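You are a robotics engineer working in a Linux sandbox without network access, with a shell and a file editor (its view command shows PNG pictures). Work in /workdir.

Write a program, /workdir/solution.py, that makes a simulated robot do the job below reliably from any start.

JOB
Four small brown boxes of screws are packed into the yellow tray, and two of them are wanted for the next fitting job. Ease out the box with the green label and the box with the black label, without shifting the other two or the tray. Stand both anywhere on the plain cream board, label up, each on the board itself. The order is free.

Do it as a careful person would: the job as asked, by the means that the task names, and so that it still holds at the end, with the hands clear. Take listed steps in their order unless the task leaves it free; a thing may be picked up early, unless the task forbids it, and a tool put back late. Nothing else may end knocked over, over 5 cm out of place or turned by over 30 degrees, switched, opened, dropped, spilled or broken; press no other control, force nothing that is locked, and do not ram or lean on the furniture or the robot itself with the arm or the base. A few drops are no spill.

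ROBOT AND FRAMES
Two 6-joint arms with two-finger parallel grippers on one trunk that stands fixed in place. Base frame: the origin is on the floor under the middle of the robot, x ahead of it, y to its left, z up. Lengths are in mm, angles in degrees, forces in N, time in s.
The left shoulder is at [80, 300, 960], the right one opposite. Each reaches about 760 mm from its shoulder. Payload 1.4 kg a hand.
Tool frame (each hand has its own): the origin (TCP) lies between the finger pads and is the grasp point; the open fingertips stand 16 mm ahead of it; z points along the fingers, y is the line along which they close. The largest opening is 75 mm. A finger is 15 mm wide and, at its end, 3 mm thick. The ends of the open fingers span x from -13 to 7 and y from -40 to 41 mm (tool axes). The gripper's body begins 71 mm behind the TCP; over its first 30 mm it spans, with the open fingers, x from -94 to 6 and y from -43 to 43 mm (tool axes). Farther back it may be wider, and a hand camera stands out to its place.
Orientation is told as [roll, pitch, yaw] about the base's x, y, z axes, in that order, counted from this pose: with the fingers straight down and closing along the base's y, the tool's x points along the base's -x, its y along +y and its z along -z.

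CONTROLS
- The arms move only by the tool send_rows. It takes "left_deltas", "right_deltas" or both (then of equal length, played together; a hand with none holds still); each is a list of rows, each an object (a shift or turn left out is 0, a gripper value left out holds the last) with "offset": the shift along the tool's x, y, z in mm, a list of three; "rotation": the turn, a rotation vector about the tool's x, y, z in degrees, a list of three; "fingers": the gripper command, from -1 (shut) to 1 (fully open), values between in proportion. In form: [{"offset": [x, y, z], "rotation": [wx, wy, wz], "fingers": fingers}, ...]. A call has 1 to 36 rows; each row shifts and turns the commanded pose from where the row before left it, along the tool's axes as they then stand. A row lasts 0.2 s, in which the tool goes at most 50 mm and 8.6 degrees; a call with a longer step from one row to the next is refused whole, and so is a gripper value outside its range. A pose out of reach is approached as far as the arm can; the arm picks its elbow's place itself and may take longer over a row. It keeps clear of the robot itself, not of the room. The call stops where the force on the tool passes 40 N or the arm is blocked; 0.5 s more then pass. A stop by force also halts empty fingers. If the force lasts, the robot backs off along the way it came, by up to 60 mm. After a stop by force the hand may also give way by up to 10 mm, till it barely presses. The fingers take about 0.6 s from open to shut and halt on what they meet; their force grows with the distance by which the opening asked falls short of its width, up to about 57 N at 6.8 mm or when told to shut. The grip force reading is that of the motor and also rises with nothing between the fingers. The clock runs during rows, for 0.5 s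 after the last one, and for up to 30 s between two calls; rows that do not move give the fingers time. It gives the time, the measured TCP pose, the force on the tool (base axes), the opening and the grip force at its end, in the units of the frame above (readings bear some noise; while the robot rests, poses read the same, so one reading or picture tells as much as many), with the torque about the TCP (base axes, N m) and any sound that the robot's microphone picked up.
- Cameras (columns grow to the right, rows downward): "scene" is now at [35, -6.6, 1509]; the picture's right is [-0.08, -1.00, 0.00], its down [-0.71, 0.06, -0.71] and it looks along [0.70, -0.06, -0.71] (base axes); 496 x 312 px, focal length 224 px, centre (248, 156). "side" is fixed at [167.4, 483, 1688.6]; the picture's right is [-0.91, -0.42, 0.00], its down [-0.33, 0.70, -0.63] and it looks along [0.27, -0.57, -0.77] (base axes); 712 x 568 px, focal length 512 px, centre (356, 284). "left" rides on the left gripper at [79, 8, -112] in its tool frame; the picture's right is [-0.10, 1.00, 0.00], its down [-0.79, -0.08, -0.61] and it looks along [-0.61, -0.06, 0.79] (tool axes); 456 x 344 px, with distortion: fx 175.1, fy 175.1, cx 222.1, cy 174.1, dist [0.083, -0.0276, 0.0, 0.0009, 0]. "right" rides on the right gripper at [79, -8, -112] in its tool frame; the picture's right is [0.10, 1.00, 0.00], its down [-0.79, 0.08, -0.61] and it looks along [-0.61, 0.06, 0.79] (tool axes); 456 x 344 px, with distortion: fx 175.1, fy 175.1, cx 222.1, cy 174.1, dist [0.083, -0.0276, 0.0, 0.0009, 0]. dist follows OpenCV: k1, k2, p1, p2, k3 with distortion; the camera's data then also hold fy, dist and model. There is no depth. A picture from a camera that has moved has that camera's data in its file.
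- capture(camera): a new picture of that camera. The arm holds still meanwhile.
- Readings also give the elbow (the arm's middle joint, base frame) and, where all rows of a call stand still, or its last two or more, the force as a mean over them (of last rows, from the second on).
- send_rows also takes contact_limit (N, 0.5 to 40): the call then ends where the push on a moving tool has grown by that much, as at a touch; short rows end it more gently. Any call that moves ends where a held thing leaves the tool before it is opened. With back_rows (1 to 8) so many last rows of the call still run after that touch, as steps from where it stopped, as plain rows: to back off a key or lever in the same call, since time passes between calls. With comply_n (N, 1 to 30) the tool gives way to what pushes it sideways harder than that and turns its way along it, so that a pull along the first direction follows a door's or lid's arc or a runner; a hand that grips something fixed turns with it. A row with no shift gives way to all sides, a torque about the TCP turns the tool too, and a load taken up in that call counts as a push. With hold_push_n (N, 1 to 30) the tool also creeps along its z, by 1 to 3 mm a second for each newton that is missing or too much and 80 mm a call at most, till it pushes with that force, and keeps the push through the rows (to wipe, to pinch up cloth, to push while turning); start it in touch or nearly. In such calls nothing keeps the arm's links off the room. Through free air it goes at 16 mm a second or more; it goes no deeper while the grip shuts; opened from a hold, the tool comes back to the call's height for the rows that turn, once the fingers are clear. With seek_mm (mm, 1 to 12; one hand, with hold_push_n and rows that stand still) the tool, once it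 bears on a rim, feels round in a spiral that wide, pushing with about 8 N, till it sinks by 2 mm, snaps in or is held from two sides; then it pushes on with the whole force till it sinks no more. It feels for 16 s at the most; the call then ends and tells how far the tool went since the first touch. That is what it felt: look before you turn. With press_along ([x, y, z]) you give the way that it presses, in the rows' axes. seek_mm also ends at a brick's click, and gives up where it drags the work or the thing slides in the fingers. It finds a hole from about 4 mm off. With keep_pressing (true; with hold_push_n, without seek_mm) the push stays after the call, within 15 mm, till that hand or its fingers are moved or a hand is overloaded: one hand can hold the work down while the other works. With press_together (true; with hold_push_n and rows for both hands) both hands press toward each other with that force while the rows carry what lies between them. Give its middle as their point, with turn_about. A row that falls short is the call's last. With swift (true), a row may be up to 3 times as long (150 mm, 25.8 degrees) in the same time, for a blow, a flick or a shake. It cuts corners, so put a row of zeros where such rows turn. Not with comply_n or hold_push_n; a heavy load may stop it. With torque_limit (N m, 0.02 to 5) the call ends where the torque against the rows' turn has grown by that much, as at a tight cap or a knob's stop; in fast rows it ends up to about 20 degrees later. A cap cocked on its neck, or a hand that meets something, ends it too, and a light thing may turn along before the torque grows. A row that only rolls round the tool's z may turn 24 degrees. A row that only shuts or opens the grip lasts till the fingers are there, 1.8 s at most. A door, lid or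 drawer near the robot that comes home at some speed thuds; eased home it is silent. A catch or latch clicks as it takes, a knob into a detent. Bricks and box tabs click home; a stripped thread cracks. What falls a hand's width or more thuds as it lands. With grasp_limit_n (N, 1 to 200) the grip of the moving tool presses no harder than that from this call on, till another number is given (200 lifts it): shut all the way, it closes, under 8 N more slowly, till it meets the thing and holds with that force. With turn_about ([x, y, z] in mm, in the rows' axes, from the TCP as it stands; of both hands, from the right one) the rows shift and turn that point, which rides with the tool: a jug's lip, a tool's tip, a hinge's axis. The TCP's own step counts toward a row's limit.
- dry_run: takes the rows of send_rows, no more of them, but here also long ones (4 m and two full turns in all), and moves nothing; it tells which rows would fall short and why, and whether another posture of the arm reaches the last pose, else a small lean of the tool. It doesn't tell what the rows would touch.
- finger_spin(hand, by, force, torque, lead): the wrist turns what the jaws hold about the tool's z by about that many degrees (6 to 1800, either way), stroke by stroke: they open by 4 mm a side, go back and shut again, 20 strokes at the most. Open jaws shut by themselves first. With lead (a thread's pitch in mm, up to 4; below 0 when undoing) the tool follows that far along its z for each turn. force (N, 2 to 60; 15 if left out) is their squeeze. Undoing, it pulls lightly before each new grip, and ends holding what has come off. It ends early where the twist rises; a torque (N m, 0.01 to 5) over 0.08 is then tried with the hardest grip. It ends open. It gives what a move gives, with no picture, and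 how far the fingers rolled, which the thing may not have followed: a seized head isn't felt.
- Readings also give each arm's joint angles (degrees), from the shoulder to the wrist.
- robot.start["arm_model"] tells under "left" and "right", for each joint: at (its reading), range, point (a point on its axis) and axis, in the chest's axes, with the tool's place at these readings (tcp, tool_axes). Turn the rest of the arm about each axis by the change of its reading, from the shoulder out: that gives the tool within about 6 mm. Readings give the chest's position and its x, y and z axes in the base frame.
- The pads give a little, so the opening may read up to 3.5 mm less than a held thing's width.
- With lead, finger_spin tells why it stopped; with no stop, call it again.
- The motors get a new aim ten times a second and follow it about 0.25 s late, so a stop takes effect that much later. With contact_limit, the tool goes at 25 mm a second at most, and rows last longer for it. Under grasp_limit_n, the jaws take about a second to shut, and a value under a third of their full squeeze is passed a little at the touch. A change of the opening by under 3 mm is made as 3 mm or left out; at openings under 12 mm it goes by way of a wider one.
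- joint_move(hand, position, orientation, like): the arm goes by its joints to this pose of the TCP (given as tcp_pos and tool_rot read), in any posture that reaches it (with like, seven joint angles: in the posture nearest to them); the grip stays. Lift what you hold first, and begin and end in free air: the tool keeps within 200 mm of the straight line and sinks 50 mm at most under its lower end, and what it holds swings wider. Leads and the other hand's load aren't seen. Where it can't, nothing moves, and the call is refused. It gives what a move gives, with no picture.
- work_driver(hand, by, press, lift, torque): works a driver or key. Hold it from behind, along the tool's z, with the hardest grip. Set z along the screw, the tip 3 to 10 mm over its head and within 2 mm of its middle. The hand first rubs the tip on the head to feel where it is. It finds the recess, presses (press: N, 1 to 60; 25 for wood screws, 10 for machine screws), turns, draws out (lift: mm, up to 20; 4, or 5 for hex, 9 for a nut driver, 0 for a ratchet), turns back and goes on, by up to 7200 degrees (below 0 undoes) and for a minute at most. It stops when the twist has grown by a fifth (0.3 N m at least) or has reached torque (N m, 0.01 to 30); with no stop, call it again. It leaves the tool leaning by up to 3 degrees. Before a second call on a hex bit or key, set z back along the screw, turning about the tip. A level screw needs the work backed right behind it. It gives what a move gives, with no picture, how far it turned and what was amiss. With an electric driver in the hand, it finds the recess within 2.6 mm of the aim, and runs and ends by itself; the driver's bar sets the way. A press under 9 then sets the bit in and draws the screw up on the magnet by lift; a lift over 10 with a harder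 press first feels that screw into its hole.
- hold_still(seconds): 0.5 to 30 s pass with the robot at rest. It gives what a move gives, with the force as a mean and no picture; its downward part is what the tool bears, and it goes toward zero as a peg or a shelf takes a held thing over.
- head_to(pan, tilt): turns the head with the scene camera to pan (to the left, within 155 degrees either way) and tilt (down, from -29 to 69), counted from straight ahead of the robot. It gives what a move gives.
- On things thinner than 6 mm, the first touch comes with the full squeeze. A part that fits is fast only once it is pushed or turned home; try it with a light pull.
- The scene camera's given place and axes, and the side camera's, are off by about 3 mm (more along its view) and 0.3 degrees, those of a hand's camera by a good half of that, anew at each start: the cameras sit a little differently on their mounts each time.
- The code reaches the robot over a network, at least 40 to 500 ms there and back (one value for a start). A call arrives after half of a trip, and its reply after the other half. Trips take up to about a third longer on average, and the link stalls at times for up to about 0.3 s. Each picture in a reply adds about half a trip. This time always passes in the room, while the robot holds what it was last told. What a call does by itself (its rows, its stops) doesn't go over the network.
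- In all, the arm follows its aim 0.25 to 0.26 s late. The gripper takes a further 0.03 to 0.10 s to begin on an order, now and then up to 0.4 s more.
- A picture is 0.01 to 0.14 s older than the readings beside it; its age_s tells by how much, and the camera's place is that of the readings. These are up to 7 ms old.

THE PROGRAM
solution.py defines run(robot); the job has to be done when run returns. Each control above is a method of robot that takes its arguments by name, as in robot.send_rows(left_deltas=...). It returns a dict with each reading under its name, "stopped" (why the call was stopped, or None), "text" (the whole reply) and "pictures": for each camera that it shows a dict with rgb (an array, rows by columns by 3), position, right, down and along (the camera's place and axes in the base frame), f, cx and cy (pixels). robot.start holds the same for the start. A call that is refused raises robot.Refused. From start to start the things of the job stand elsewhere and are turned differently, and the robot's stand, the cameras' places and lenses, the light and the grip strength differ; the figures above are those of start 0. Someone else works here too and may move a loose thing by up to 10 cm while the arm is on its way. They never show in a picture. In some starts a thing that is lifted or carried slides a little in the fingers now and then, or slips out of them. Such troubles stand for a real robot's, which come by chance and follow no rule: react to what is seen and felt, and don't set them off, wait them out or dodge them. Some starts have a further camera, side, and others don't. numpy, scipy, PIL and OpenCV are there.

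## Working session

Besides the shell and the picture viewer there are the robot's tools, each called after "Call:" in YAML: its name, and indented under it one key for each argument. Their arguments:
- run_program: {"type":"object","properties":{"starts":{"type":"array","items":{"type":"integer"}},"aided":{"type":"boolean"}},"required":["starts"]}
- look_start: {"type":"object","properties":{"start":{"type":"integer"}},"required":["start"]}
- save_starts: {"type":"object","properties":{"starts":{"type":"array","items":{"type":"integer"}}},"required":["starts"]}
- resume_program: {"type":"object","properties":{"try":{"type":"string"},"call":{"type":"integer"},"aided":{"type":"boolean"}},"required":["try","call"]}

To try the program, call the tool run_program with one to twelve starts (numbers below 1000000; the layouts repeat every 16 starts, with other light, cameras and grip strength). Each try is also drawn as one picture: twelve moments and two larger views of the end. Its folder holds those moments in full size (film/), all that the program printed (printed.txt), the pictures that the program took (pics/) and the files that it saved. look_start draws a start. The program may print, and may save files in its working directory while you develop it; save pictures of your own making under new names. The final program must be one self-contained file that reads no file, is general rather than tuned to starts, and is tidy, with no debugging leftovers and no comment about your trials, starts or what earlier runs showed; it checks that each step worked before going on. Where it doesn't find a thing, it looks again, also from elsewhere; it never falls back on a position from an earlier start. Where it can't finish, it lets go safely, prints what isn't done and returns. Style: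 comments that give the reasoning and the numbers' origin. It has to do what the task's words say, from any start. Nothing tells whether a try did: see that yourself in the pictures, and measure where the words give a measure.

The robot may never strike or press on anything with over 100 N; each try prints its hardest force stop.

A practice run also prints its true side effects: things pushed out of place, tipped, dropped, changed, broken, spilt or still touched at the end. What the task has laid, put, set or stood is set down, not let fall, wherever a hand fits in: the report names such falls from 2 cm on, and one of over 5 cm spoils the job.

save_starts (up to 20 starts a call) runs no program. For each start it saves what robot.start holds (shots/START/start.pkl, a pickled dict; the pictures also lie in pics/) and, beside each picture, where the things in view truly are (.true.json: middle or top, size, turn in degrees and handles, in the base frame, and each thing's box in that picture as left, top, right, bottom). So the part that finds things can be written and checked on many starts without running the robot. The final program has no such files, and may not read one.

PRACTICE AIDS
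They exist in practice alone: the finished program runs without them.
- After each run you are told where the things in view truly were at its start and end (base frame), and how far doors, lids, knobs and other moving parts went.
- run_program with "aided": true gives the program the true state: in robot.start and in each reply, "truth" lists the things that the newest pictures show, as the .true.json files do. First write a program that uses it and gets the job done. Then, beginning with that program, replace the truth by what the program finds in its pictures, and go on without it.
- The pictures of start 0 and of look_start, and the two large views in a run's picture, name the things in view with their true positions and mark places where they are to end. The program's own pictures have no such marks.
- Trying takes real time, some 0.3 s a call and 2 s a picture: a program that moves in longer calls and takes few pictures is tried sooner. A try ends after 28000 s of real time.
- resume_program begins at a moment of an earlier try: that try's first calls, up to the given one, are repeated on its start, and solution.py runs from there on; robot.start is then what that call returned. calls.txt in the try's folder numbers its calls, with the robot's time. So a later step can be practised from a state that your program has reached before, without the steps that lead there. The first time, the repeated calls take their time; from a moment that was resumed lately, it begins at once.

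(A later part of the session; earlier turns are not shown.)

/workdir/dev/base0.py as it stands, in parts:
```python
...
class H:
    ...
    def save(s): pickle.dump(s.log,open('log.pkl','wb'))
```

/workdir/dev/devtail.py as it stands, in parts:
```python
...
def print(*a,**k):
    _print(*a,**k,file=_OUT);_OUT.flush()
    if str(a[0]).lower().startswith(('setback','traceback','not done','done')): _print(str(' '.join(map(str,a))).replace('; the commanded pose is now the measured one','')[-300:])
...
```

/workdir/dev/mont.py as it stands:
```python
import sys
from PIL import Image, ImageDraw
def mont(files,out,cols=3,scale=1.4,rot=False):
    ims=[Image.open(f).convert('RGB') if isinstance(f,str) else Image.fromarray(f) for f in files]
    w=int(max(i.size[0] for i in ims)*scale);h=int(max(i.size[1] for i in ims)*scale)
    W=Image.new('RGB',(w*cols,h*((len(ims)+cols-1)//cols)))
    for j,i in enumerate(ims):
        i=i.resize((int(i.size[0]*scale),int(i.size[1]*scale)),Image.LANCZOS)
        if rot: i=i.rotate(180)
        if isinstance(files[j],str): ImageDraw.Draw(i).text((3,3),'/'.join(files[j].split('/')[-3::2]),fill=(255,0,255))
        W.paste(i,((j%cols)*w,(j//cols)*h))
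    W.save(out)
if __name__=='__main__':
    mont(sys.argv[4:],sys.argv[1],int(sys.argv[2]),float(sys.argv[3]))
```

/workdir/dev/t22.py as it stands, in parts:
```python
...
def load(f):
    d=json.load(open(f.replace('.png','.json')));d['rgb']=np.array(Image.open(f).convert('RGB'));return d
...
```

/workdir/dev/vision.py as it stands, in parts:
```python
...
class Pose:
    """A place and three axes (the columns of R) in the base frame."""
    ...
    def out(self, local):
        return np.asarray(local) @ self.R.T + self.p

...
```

```bash
cd /workdir/runs; grep "gaps" 021_start1018/dev.txt | tr '\n' ' '; echo; grep -l "drag" */dev.txt; for f in $(grep -l "drag" */dev.txt | grep -v 021_start1018 | tail -4); do echo $f; grep -E "gaps|drag" $f | cut -c1-80 | head -14; done; grep -E "Setback|fallen|plan|spot|gaps|TRUTH (black|green)" 021_start1011/dev.txt | sed -n '28,52p' | cut -c1-130
```

```text
  gaps [13.  13.9]   gaps [30.   2.1]   gaps [30.   2.5]   gaps [30.   2.6]   gaps [30.   2.4]   gaps [30.   0.7]   gaps [30.   2.5]   gaps [30.   2.2]   gaps [30.   2.3]   gaps [30.   0.6]   gaps [30.   1.9]   gaps [30.  2.]   gaps [30.   0.1]   gaps [30.   0.2]   gaps [30.   2.1]   gaps [30.  2.]   gaps [30.   2.3]   gaps [30.   0.9] 
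011_start17/dev.txt
021_start1018/dev.txt
011_start17/dev.txt
  gaps [ 3.2 30. ]
  drag 10 [ 0.7 -3.7 -0.2  1.4 -0.3  0.7] -6.7
  drag 16 [ 0.4 -5.2 -0.3  2.3 -0.5  1.2] -8.3
  drag 22 [ 0.7 -6.2 -0.2  3.4 -0.1  2. ] -8.3
  drag 28 [-0.2 -9.4 -0.5  4.  -0.2  2.4] -9.1
  drag 34 [ -0.7 -15.9  -0.1   4.2   0.2   2.3] -8.1
  gaps [ 9.2 30. ]
  gaps [ 8.2 30. ]
  gaps [30. 30.]
  plan black (54, 12, 10, 22)
   TRUTH black [597.0, -44.0, 948.0] -180 90
   TRUTH black [594.0, -45.0, 949.0] -180 90
   TRUTH black [595.0, -43.0, 951.0] -179 90
   TRUTH black [596.0, -44.0, 969.0] -180 90
  spot [613.1  -3.7 948. ] 13 reserve 38
   TRUTH black [610.0, -3.0, 972.0] -167 90
   TRUTH black [615.0, -12.0, 970.0] -169 34
   TRUTH black [615.0, -6.0, 957.0] -168 32
   TRUTH black [615.0, -7.0, 957.0] -168 31
   TRUTH black [616.0, -8.0, 957.0] -167 30
   TRUTH black [613.0, 4.0, 958.0] -171 55
   TRUTH green [575.0, 82.0, 945.0] -159 0
   TRUTH black [609.0, 26.0, 948.0] -168 90
  fallen 22.6 [22.6 22.6] x21 turns 1 [607.3  23.2 948. ] [ 0.   0.  12.5]
  fallen 18.4 [23.1 32.4] x21 turns -1 [607.3  23.2 948. ] [ 0.   0.  12.5]
  fallen 17.8 [17.8 17.8] x24 turns 1 [606.2  23.4 948. ] [ 0.   0.  11.7]
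  fallen 15.8 [21.9 34. ] x1 turns -1 [ 557.1   99.6 1003. ] [ 0.   0.  -6.5]
  gaps [ 1. 30.]
Setback: the black box and a free place on the board are not both within reach
  fallen 16.2 [16.2 16.2] x20 turns 1 [606.9  23.3 948. ] [ 0.  0. 12.]
  fallen 16.1 [22.3 34.7] x2 turns -1 [588.7 -97.6 933. ] [0.  0.  0.9]
  gaps [ 1.4 30. ]
Setback: the black box and a free place on the board are not both within reach
```

```bash
cd /workdir/dev; cat > t30.py <<'E'
import sys,pickle
from vt import *
from scipy.spatial.transform import Rotation
FD=np.diag([-1.,1,-1])
for p,rot,err in (([627.2,-25.4,977.5],[71.5,-30.1,-25.4],(0,-7,-8.7)),([567.6,-82.4,1031.0],[71.1,-29.8,-25.3],(0,-7,-8.7)),([498.1,-0.7,976.1],[65.6,-21.3,3.2],(3,5,-6)),([454.1,-70.5,1029.4],[65.3,-20.9,3.1],(3,5,-6))):
    P=Pose(np.add(p,err),Rotation.from_euler('xyz',rot,degrees=True).as_matrix()@FD)
    print(P.out([(79,-8,-112),(6,-43,-71),(6,-43,-101),(6,-43,-150),(0,-34,16)]).round().astype(int).tolist())
E
python3 t30.py; cd ../runs; grep -B3 -A22 "TRUTH black \[615.0, -6.0" 021_start1011/dev.txt | cut -c1-160
```

```text
[[506, -95, 953], [596, -107, 950], [580, -131, 958], [553, -170, 972], [646, -36, 937]]
[[446, -152, 1008], [536, -164, 1004], [520, -188, 1012], [493, -226, 1026], [586, -94, 990]]
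[[419, -106, 978], [504, -78, 959], [501, -106, 970], [496, -151, 989], [515, 6, 935]]
[[375, -175, 1032], [459, -148, 1012], [456, -175, 1024], [451, -220, 1043], [470, -64, 988]]
 #35 far err [-0.5 -0.4 -6. ] [-2.6  1.9  0.2] step [ 1.7 -5.2  4.8 -2.   0.9 -1.4] board:1.00/22 green:0.92/14
  box miss [ 0.1 -8.3 15.8 -3.   1.  -1.6] aside 10.8 tol 12 weigh 6.8
[80] t=182.6 r 4 rows [613.0, -24.8, 978.9] [71.9, -27.6, -37.3] F [-6.4, -2.4, -2.7] gap 54.4 21.0 
   TRUTH black [615.0, -6.0, 957.0] -168 32
 #36 held  black:1.00/24
  held [15.9  0.5 18.1] [  -0.4 -126.1    0.1]
 #37 look err [ 0.1 -3.8 -8.4] [-1.2  3.   0.4] step [ 0.3 -3.6 -2.4  1.5  1.2  0.2] board:1.00/17 green:1.00/11
  box miss [-0.4 -4.3  0.9  1.   0.2  0.2] aside 4.8 tol 12 weigh 6.1
[82] t=186.0 r 9 rows [611.5, -23.7, 975.0] [72.3, -26.8, -37.5] F [0.1, -0.4, 3.6] gap 54.4 20.7 
   TRUTH black [615.0, -7.0, 957.0] -168 31
  borne -2.1 [-0.8  1.2 -4.7  0.7  0.5 -0.1]
[83] t=187.5 r 3 rows [612.2, -25.3, 975.6] [72.4, -26.7, -37.7] F [-3.0, 0.2, 3.7] gap 54.4 20.1 
[84] t=189.4 r 2 rows [612.7, -23.0, 981.7] [73.6, -27.5, -38.0] F [-1.1, -0.4, 0.2] gap 68.2 0.0 
   TRUTH black [616.0, -8.0, 957.0] -167 30
   TRUTH purple [581.0, -150.0, 930.0] 179 0
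[85] t=191.5 r 6 rows [614.0, -40.5, 1022.3] [72.4, -27.0, -37.0] F [0.5, 1.0, -1.6] gap 68.4 0.0 
   TRUTH black [613.0, 4.0, 958.0] -171 55
   TRUTH purple [579.0, -158.0, 930.0] 176 0
[86] t=194.0 r 8 rows [542.0, -83.5, 1075.8] [72.5, -26.9, -37.2] F [5.3, 1.3, -0.4] gap 68.4 0.0 
   TRUTH green [575.0, 82.0, 945.0] -159 0
   TRUTH black [609.0, 26.0, 948.0] -168 90
[87] t=198.3 r 16 rows [249.4, -471.1, 1039.4] [-0.1, -14.5, -34.9] F [-2.3, 4.5, -4.9] gap 0.0 44.7 
  slab tray 0.96 0.75 [ 582.3 -266.   917.5] [ 584. -272.  918.]
  slab board 0.76 0.98 [591.3 107.2 909. ] [592. 104. 918.]
 #38 survey  tray:0.75/36[ 582. -266.  918.]1 board:0.98/28[591. 107. 909.]1 green:0.98/26[573.  79. 946.]21 blue:1.00/20[ 579. -373.  930.]-1 purple:0.92/26[ 5
[90] t=210.1 r 17 rows [510.2, -29.0, 1083.8] [0.2, -43.0, 13.2] F [-9.1, -6.8, -7.3] gap 0.0 44.5 
```

```bash
cd /workdir; ls runs/021_start1011/film | head -20; python3 - <<'E'
from PIL import Image
im=Image.open('/workdir/start0/pics/000_scene.png');print(im.size)
a=Image.open('/workdir/start0/pics/000_side.png');print(a.size)
a.resize((a.width*3//2,a.height*3//2),Image.LANCZOS).save('/workdir/pics/side_big.png')
E
```

```text
00_0s.png
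01_36s.png
02_64s.png
03_98s.png
04_161s.png
05_256s.png
06_326s.png
07_424s.png
08_525s.png
09_634s.png
10_698s.png
11_762s.png
(496, 312)
(712, 568)
```

```bash
cd /workdir/dev; cat > t33.py <<'E'
import pickle,cv2,numpy as np
from mont import mont
L=[e for e in pickle.load(open('/workdir/runs/021_start1018/log.pkl','rb')) if e[0]=='call']
ims=[]
for n in (34,35,36,37,38,39):
    e=L[n];print(n,e[1],list(e[3].get('pictures',{})),[ (t['name'][:14],t['centre']) for t in e[3].get('truth',[]) if 'screws' in t['name']])
    for k,p in e[3].get('pictures',{}).items():
        if k=='right' and n in (34,36,38): ims.append(cv2.resize(np.asarray(p['rgb'])[::-1,::-1].copy(),None,fx=1.3,fy=1.3))
print(L[37][3]['text'][:900])
mont(ims,'/workdir/pics/m0.png',len(ims),1)
E
python3 t33.py; grep -E -B8 -A1 "drag 10" ../runs/011_start17/dev.txt | cut -c1-150 | head -12
```

```text
34 capture ['right'] [('box of three a', [532.0, -140.0, 933.0]), ('box of five by', [530.0, -197.0, 930.0]), ('box of four by', [530.0, -49.0, 930.0]), ('box of four by', [530.0, -271.0, 930.0])]
35 send_rows [] [('box of three a', [532.0, -140.0, 933.0]), ('box of five by', [530.0, -197.0, 930.0]), ('box of four by', [530.0, -49.0, 930.0]), ('box of four by', [530.0, -271.0, 930.0])]
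36 send_rows [] [('box of three a', [532.0, -140.0, 933.0]), ('box of five by', [530.0, -197.0, 930.0]), ('box of four by', [530.0, -271.0, 930.0]), ('box of four by', [530.0, -49.0, 930.0])]
37 send_rows [] [('box of three a', [532.0, -140.0, 933.0]), ('box of five by', [530.0, -197.0, 930.0]), ('box of four by', [530.0, -49.0, 930.0]), ('box of four by', [530.0, -271.0, 930.0])]
38 send_rows [] [('box of three a', [532.0, -140.0, 933.0]), ('box of five by', [530.0, -197.0, 930.0]), ('box of four by', [530.0, -49.0, 930.0]), ('box of four by', [530.0, -271.0, 930.0])]
39 send_rows [] [('box of three a', [532.0, -140.0, 933.0]), ('box of five by', [530.0, -197.0, 930.0]), ('box of four by', [530.0, -49.0, 930.0]), ('box of four by', [530.0, -271.0, 930.0])]
clock: 116.5
left_tcp_pos: [250.3, 472.2, 1040.5]
left_tool_rot: [0.0, -15.2, 35.1]
left_contact_force: [0.0, -0.5, -0.2]
left_wrist_torque: [0.05, 0.03, 0.0]
left_finger_gap: 0.0
left_finger_force: 37.6
left_joint angles: [-42.2, -6.2, 0.0, 95.9, 75.2, 88.1, -6.8]
left_elbow: [53.9, 294.2, 1222.0]
right_tcp_pos: [521.3, -143.7, 979.6]
right_tool_rot: [3.7, -47.5, -6.9]
right_contact_force: [-4.6, -2.6, 4.4]
right_wrist_torque: [0.04, -0.06, 0.07]
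right_finger_gap: 0.0
right_finger_force: 0.2
right_joint angles: [23.1, 17.2, 0.0, 94.5, 23.5, 108.2, 20.9]
right_elbow: [150.0, -261.0, 1212.2]
right joints allow a turn about the tool's z of: [100.0, -140.0]
chest position: [-0.1, -0.1, 960.0]
chest axes: [[1.0, 0.0, 0.0001], [0.0, 1.0, 0.0], [-0.0001, 0.0, 1.0]]
head pan, tilt: [-3.0, 50.0]
  register ['purple', 'black'] [-1.7 -5.1 -1.2  0.1 -0.2  0.3] 0.5
 #2 far err [ 3.5 -2.5  0.4] [ 0.5  1.  -3. ] step [ 2.5  2.6 -1.4  0.5  1.2 -2.6] tray:0.83/68 purple:0.97/28 blue:0.99/36 black:1.00/24
  gaps [ 3.2 30. ]
[8] t=124.9 r 5 rows [456.4, -195.2, 990.2] [-1.7, -38.8, 4.3] F [1.6, -0.3, 2.8] gap 0.0 41.5 
 #3 far err [ 3.5 -4.5 -0.4] [ 1.7  1.4 -2.6] step [ 0.1 -2.2 -1.6  0.6  0.4  0.3] tray:0.82/25 purple:0.93/36 blue:0.82/37 black:0.86/37
[10] t=127.3 r 3 rows [457.2, -193.9, 975.8] [-2.5, -38.5, 4.7] F [1.1, 0.2, 4.7] gap 0.0 42.3 
[11] t=129.7 r 9 rows [455.8, -192.7, 974.5] [-3.3, -39.2, 4.9] F [1.9, -0.3, 8.8] gap 0.0 41.5 
[12] t=130.9 r 3 rows [456.4, -196.5, 974.4] [-1.5, -39.6, 4.5] F [1.9, 2.6, 7.4] gap 0.0 41.9 
  drag 10 [ 0.7 -3.7 -0.2  1.4 -0.3  0.7] -6.7
[13] t=132.3 r 4 rows [456.1, -198.0, 974.3] [-0.4, -39.9, 4.3] F [-2.4, 1.8, 3.6] gap 0.0 41.9 
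```

View /workdir/pics/m0.png

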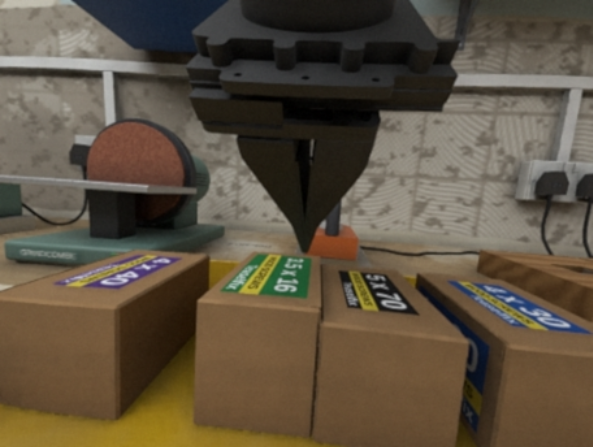

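```bash
cd /workdir/dev; cat mkres.py x_res.py; sed -n 30,42p ../runs/021_start1018/calls.txt | cut -c1-200
```

```text
# python3 mkres.py RUN 'code run at the end of Job.__init__'  -> x_res.py
import sys,pickle,base64,zlib,numpy as np
st=pickle.load(open(f'/workdir/runs/{sys.argv[1]}/log.pkl','rb'))[0][3]
from vision import *
from scipy.spatial.transform import Rotation
m={}
for s in('left','right'):
    rd=Pose(st[s+'_tcp_pos'],Rotation.from_euler('xyz',st[s+'_tool_rot'],degrees=True).as_matrix()@np.diag([-1.,1,-1]))
    q=rd.inverse()@View(st['pictures'][s]).camera;m[s]=(q.p.tolist(),q.R.tolist())
open('x_res.py','w').write(f'''
_AM={st['arm_model']!r};_M={m!r};_SIDE={'side' in st['pictures']}
_Job=Job
class Job(_Job):
    def __init__(s,r):
        r.start=dict(r.start);r.start['arm_model']=_AM
        r.start['pictures']={{c:r.capture(camera=c)['pictures'][c] for c in ('left','right')+(('side',) if _SIDE else ())}}
        super().__init__(r)
        for h in s.hands: h.mount=h.nominal_mount=Pose(*_M[h.side])
        {sys.argv[2]}
''')

_AM={'left': {'at': [0.12, 4.77, 0.0, 87.45, 87.65, 89.65, -0.2], 'range': [[-148.0, 173.0], [-88.0, 118.0], [0.0, 0.0], [2.0, 175.0], [-88.0, 88.0], [2.0, 178.0], [-118.0, 118.0]], 'point': [[60.0, 300.0, -40.9], [80.0, 299.9, 0.0], [80.0, 299.9, 0.0], [102.0, 299.9, 263.1], [349.1, 299.4, 313.5], [388.8, 299.3, 239.6], [349.3, 299.2, 204.2]], 'axis': [[0.0, 0.0, -1.0], [0.002, 1.0, 0.0], [0.0, 0.0, 0.0], [0.002, 1.0, 0.0], [0.002, 1.0, 0.0], [1.0, -0.002, 0.0022], [-0.0021, 0.0062, 1.0]], 'slides': [False, False, False, False, False, False, False], 'tcp': [305.6, 298.6, 73.1], 'tool_axes': [[-1.0, 0.0056, -0.0022], [0.0056, 1.0, -0.0062], [0.0021, -0.0062, -1.0]]}, 'right': {'at': [-36.2, 1.31, 0.0, 90.75, 87.6, 89.79, -35.93], 'range':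 [[-148.0, 173.0], [-88.0, 118.0], [0.0, 0.0], [2.0, 175.0], [-88.0, 88.0], [2.0, 178.0], [-118.0, 118.0]], 'point': [[60.0, -300.0, -40.9], [76.2, -311.8, 0.0], [76.2, -311.8, 0.0], [81.0, -315.3, 263.9], [280.3, -461.2, 315.1], [312.5, -484.8, 241.3], [280.9, -461.5, 205.8]], 'axis': [[0.0, 0.0, 1.0], [0.5906, 0.8069, 0.0], [0.0, 0.0, 0.0], [0.5906, 0.8069, 0.0], [0.5906, 0.8069, 0.0], [-0.8069, 0.5906, -0.0061], [0.0071, -0.0006, -1.0]], 'slides': [False, False, False, False, False, False, False], 'tcp': [237.9, -461.4, 74.5], 'tool_axes': [[-1.0, 0.0047, -0.0071], [0.0047, 1.0, -0.0005], [0.0071, -0.0006, -1.0]]}};_M={'left': ([78.84730202340882, 7.007382403055544, -111.58942403062542], [[-0.09899491619745965, -0.7863574600600551, -0.6097884482137692], [0.9950868298038767, -0.07914458717918865, -0.059483909346190744], [-0.001485839132603691, -0.6126810584048886, 0.7903288637990752]]), 'right': ([79.07596233149101, -8.418243848109796, -112.15478300929658], [[0.09669779280456901, -0.786859598304294, -0.6095092365363546], [0.9953137816232863, 0.07651591713999084, 0.059125210654840124], [0.0001139187333505297, -0.6123702205207494, 0.7905711226966812]])};_SIDE=True
_Job=Job
class Job(_Job):
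    def __init__(s,r):
        r.start=dict(r.start);r.start['arm_model']=_AM
        r.start['pictures']={c:r.capture(camera=c)['pictures'][c] for c in ('left','right')+(('side',) if _SIDE else ())}
        super().__init__(r)
        for h in s.hands: h.mount=h.nominal_mount=Pose(*_M[h.side])
        s.stood={'green'}
30 69.0 s capture
31 93.7 s send_rows
32 94.0 s capture
33 108.6 s send_rows
34 109.0 s capture
35 112.2 s send_rows
36 114.9 s send_rows
37 116.5 s send_rows
38 117.8 s send_rows
39 120.4 s send_rows
40 122.9 s send_rows
41 126.4 s send_rows
42 127.8 s head_to
```

```bash
cd /workdir/dev && ls -la && cat build.sh && wc -l head.py vision.py hand.py job.py && cat head.py
```

```text
total 652
drwxr-xr-x 2 agent agent  4096 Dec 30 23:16 .
drwxr-xr-x 8 agent agent  4096 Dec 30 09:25 ..
-rw-r--r-- 1 agent agent  1743 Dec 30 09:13 base0.py
-rwxr-xr-x 1 agent agent   241 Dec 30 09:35 build.sh
-rw-r--r-- 1 agent agent  1177 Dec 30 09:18 col.py
-rw-r--r-- 1 agent agent  3080 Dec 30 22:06 devtail.py
-rw-r--r-- 1 agent agent  1023 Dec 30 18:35 fell.py
-rw-r--r-- 1 agent agent  1267 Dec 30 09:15 fing.py
-rw-r--r-- 1 agent agent   798 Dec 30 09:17 fit0.py
-rw-r--r-- 1 agent agent  1336 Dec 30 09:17 fit1.py
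-rw-r--r-- 1 agent agent 12792 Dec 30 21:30 hand.py
-rw-r--r-- 1 agent agent 11749 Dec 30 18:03 hand_v1.py
-rw-r--r-- 1 agent agent   660 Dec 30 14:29 head.py
-rw-r--r-- 1 agent agent 27480 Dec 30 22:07 job.py
-rw-r--r-- 1 agent agent 15500 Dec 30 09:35 job_v1.py
-rw-r--r-- 1 agent agent 11028 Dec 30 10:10 job_v2.py
-rw-r--r-- 1 agent agent 18269 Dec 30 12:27 job_v3.py
-rw-r--r-- 1 agent agent 19412 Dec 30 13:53 job_v4.py
-rw-r--r-- 1 agent agent 23192 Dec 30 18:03 job_v5.py
-rw-r--r-- 1 agent agent 25843 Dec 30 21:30 job_v6.py
-rw-r--r-- 1 agent agent  1838 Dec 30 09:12 kin.py
-rw-r--r-- 1 agent agent  1143 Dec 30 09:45 leads.py
-rw-r--r-- 1 agent agent   937 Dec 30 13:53 mkres.py
-rw-r--r-- 1 agent agent   755 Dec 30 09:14 mont.py
-rw-r--r-- 1 agent agent  1180 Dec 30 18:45 show.py
-rw-r--r-- 1 agent agent 64602 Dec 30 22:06 sol_mod.py
-rw-r--r-- 1 agent agent 56104 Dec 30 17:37 solution_016.py
-rw-r--r-- 1 agent agent   902 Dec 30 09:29 stiff.py
-rw-r--r-- 1 agent agent  1221 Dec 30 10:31 summ.py
-rw-r--r-- 1 agent agent  1111 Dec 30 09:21 t1.py
-rw-r--r-- 1 agent agent   973 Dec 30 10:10 t10.py
-rw-r--r-- 1 agent agent   771 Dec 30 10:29 t11.py
-rw-r--r-- 1 agent agent   979 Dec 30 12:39 t12.py
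-rw-r--r-- 1 agent agent  1750 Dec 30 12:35 t13.py
-rw-r--r-- 1 agent agent   507 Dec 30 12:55 t14.py
-rw-r--r-- 1 agent agent   983 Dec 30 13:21 t15.py
-rw-r--r-- 1 agent agent  1626 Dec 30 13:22 t16.py
-rw-r--r-- 1 agent agent  1203 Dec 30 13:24 t17.py
-rw-r--r-- 1 agent agent  1210 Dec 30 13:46 t18.py
-rw-r--r-- 1 agent agent  1627 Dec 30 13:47 t19.py
-rw-r--r-- 1 agent agent   352 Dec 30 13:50 t19b.py
-rw-r--r-- 1 agent agent   563 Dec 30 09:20 t2.py
-rw-r--r-- 1 agent agent  1867 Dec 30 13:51 t20.py
-rw-r--r-- 1 agent agent   537 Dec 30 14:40 t21.py
-rw-r--r-- 1 agent agent   671 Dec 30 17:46 t22.py
-rw-r--r-- 1 agent agent   436 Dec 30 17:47 t23.py
-rw-r--r-- 1 agent agent   551 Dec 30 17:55 t24.py
-rw-r--r-- 1 agent agent  1216 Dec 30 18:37 t25.py
-rw-r--r-- 1 agent agent  1448 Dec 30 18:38 t26.py
-rw-r--r-- 1 agent agent  1829 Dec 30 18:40 t27.py
-rw-r--r-- 1 agent agent   364 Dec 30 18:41 t28.py
-rw-r--r-- 1 agent agent  1139 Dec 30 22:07 t29.py
-rw-r--r-- 1 agent agent  1408 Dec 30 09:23 t3.py
-rw-r--r-- 1 agent agent   522 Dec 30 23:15 t30.py
-rw-r--r-- 1 agent agent  2188 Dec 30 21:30 t31.py
-rw-r--r-- 1 agent agent   285 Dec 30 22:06 t32.py
-rw-r--r-- 1 agent agent   571 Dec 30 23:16 t33.py
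-rw-r--r-- 1 agent agent   601 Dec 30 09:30 t4.py
-rw-r--r-- 1 agent agent  1371 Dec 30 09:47 t5.py
-rw-r--r-- 1 agent agent  1259 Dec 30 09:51 t6.py
-rw-r--r-- 1 agent agent  1305 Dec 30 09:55 t7.py
-rw-r--r-- 1 agent agent  1757 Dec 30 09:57 t8.py
-rw-r--r-- 1 agent agent   486 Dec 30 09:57 t9.py
-rw-r--r-- 1 agent agent 25583 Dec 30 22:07 vision.py
-rw-r--r-- 1 agent agent 16306 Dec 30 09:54 vision_v1.py
-rw-r--r-- 1 agent agent 20771 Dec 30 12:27 vision_v2.py
-rw-r--r-- 1 agent agent 22073 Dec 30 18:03 vision_v3.py
-rw-r--r-- 1 agent agent 25305 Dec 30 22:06 vision_v4.py
-rw-r--r-- 1 agent agent  1569 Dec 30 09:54 vt.py
-rw-r--r-- 1 agent agent   875 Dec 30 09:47 x_block.py
-rw-r--r-- 1 agent agent   789 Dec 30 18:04 x_data.py
-rw-r--r-- 1 agent agent   899 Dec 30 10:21 x_deep.py
-rw-r--r-- 1 agent agent  1349 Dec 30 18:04 x_drop.py
-rw-r--r-- 1 agent agent  1397 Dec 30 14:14 x_fault.py
-rw-r--r-- 1 agent agent  2280 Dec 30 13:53 x_res.py
#!/bin/bash
cd /workdir/dev
if [ "$1" = final ]; then cat head.py vision.py hand.py job.py | grep -v '# DEV$' > ../solution.py
else cat head.py vision.py hand.py job.py devtail.py $2 > ../solution.py; fi
python3 -m py_compile ../solution.py
    9 head.py
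  530 vision.py
  253 hand.py
  533 job.py
 1325 total
"""Take the green and the black box of screws out of the tray and stand them on the board.

The head camera finds the tray, the board and the four boxes. The gaps between the boxes are
only 14 mm and the arm's readings are off by more than half of that, so the hand is steered by
its own camera: a model of the boxes is laid over the edges in each picture, which tells where
the hand truly is. Each box is gripped across its width, drawn straight up, carried low and
lowered till the board bears it. The work goes in rounds that each begin with a fresh look, so a
box that slips out, or a thing that has been moved, is simply dealt with in the next round.
"""
```

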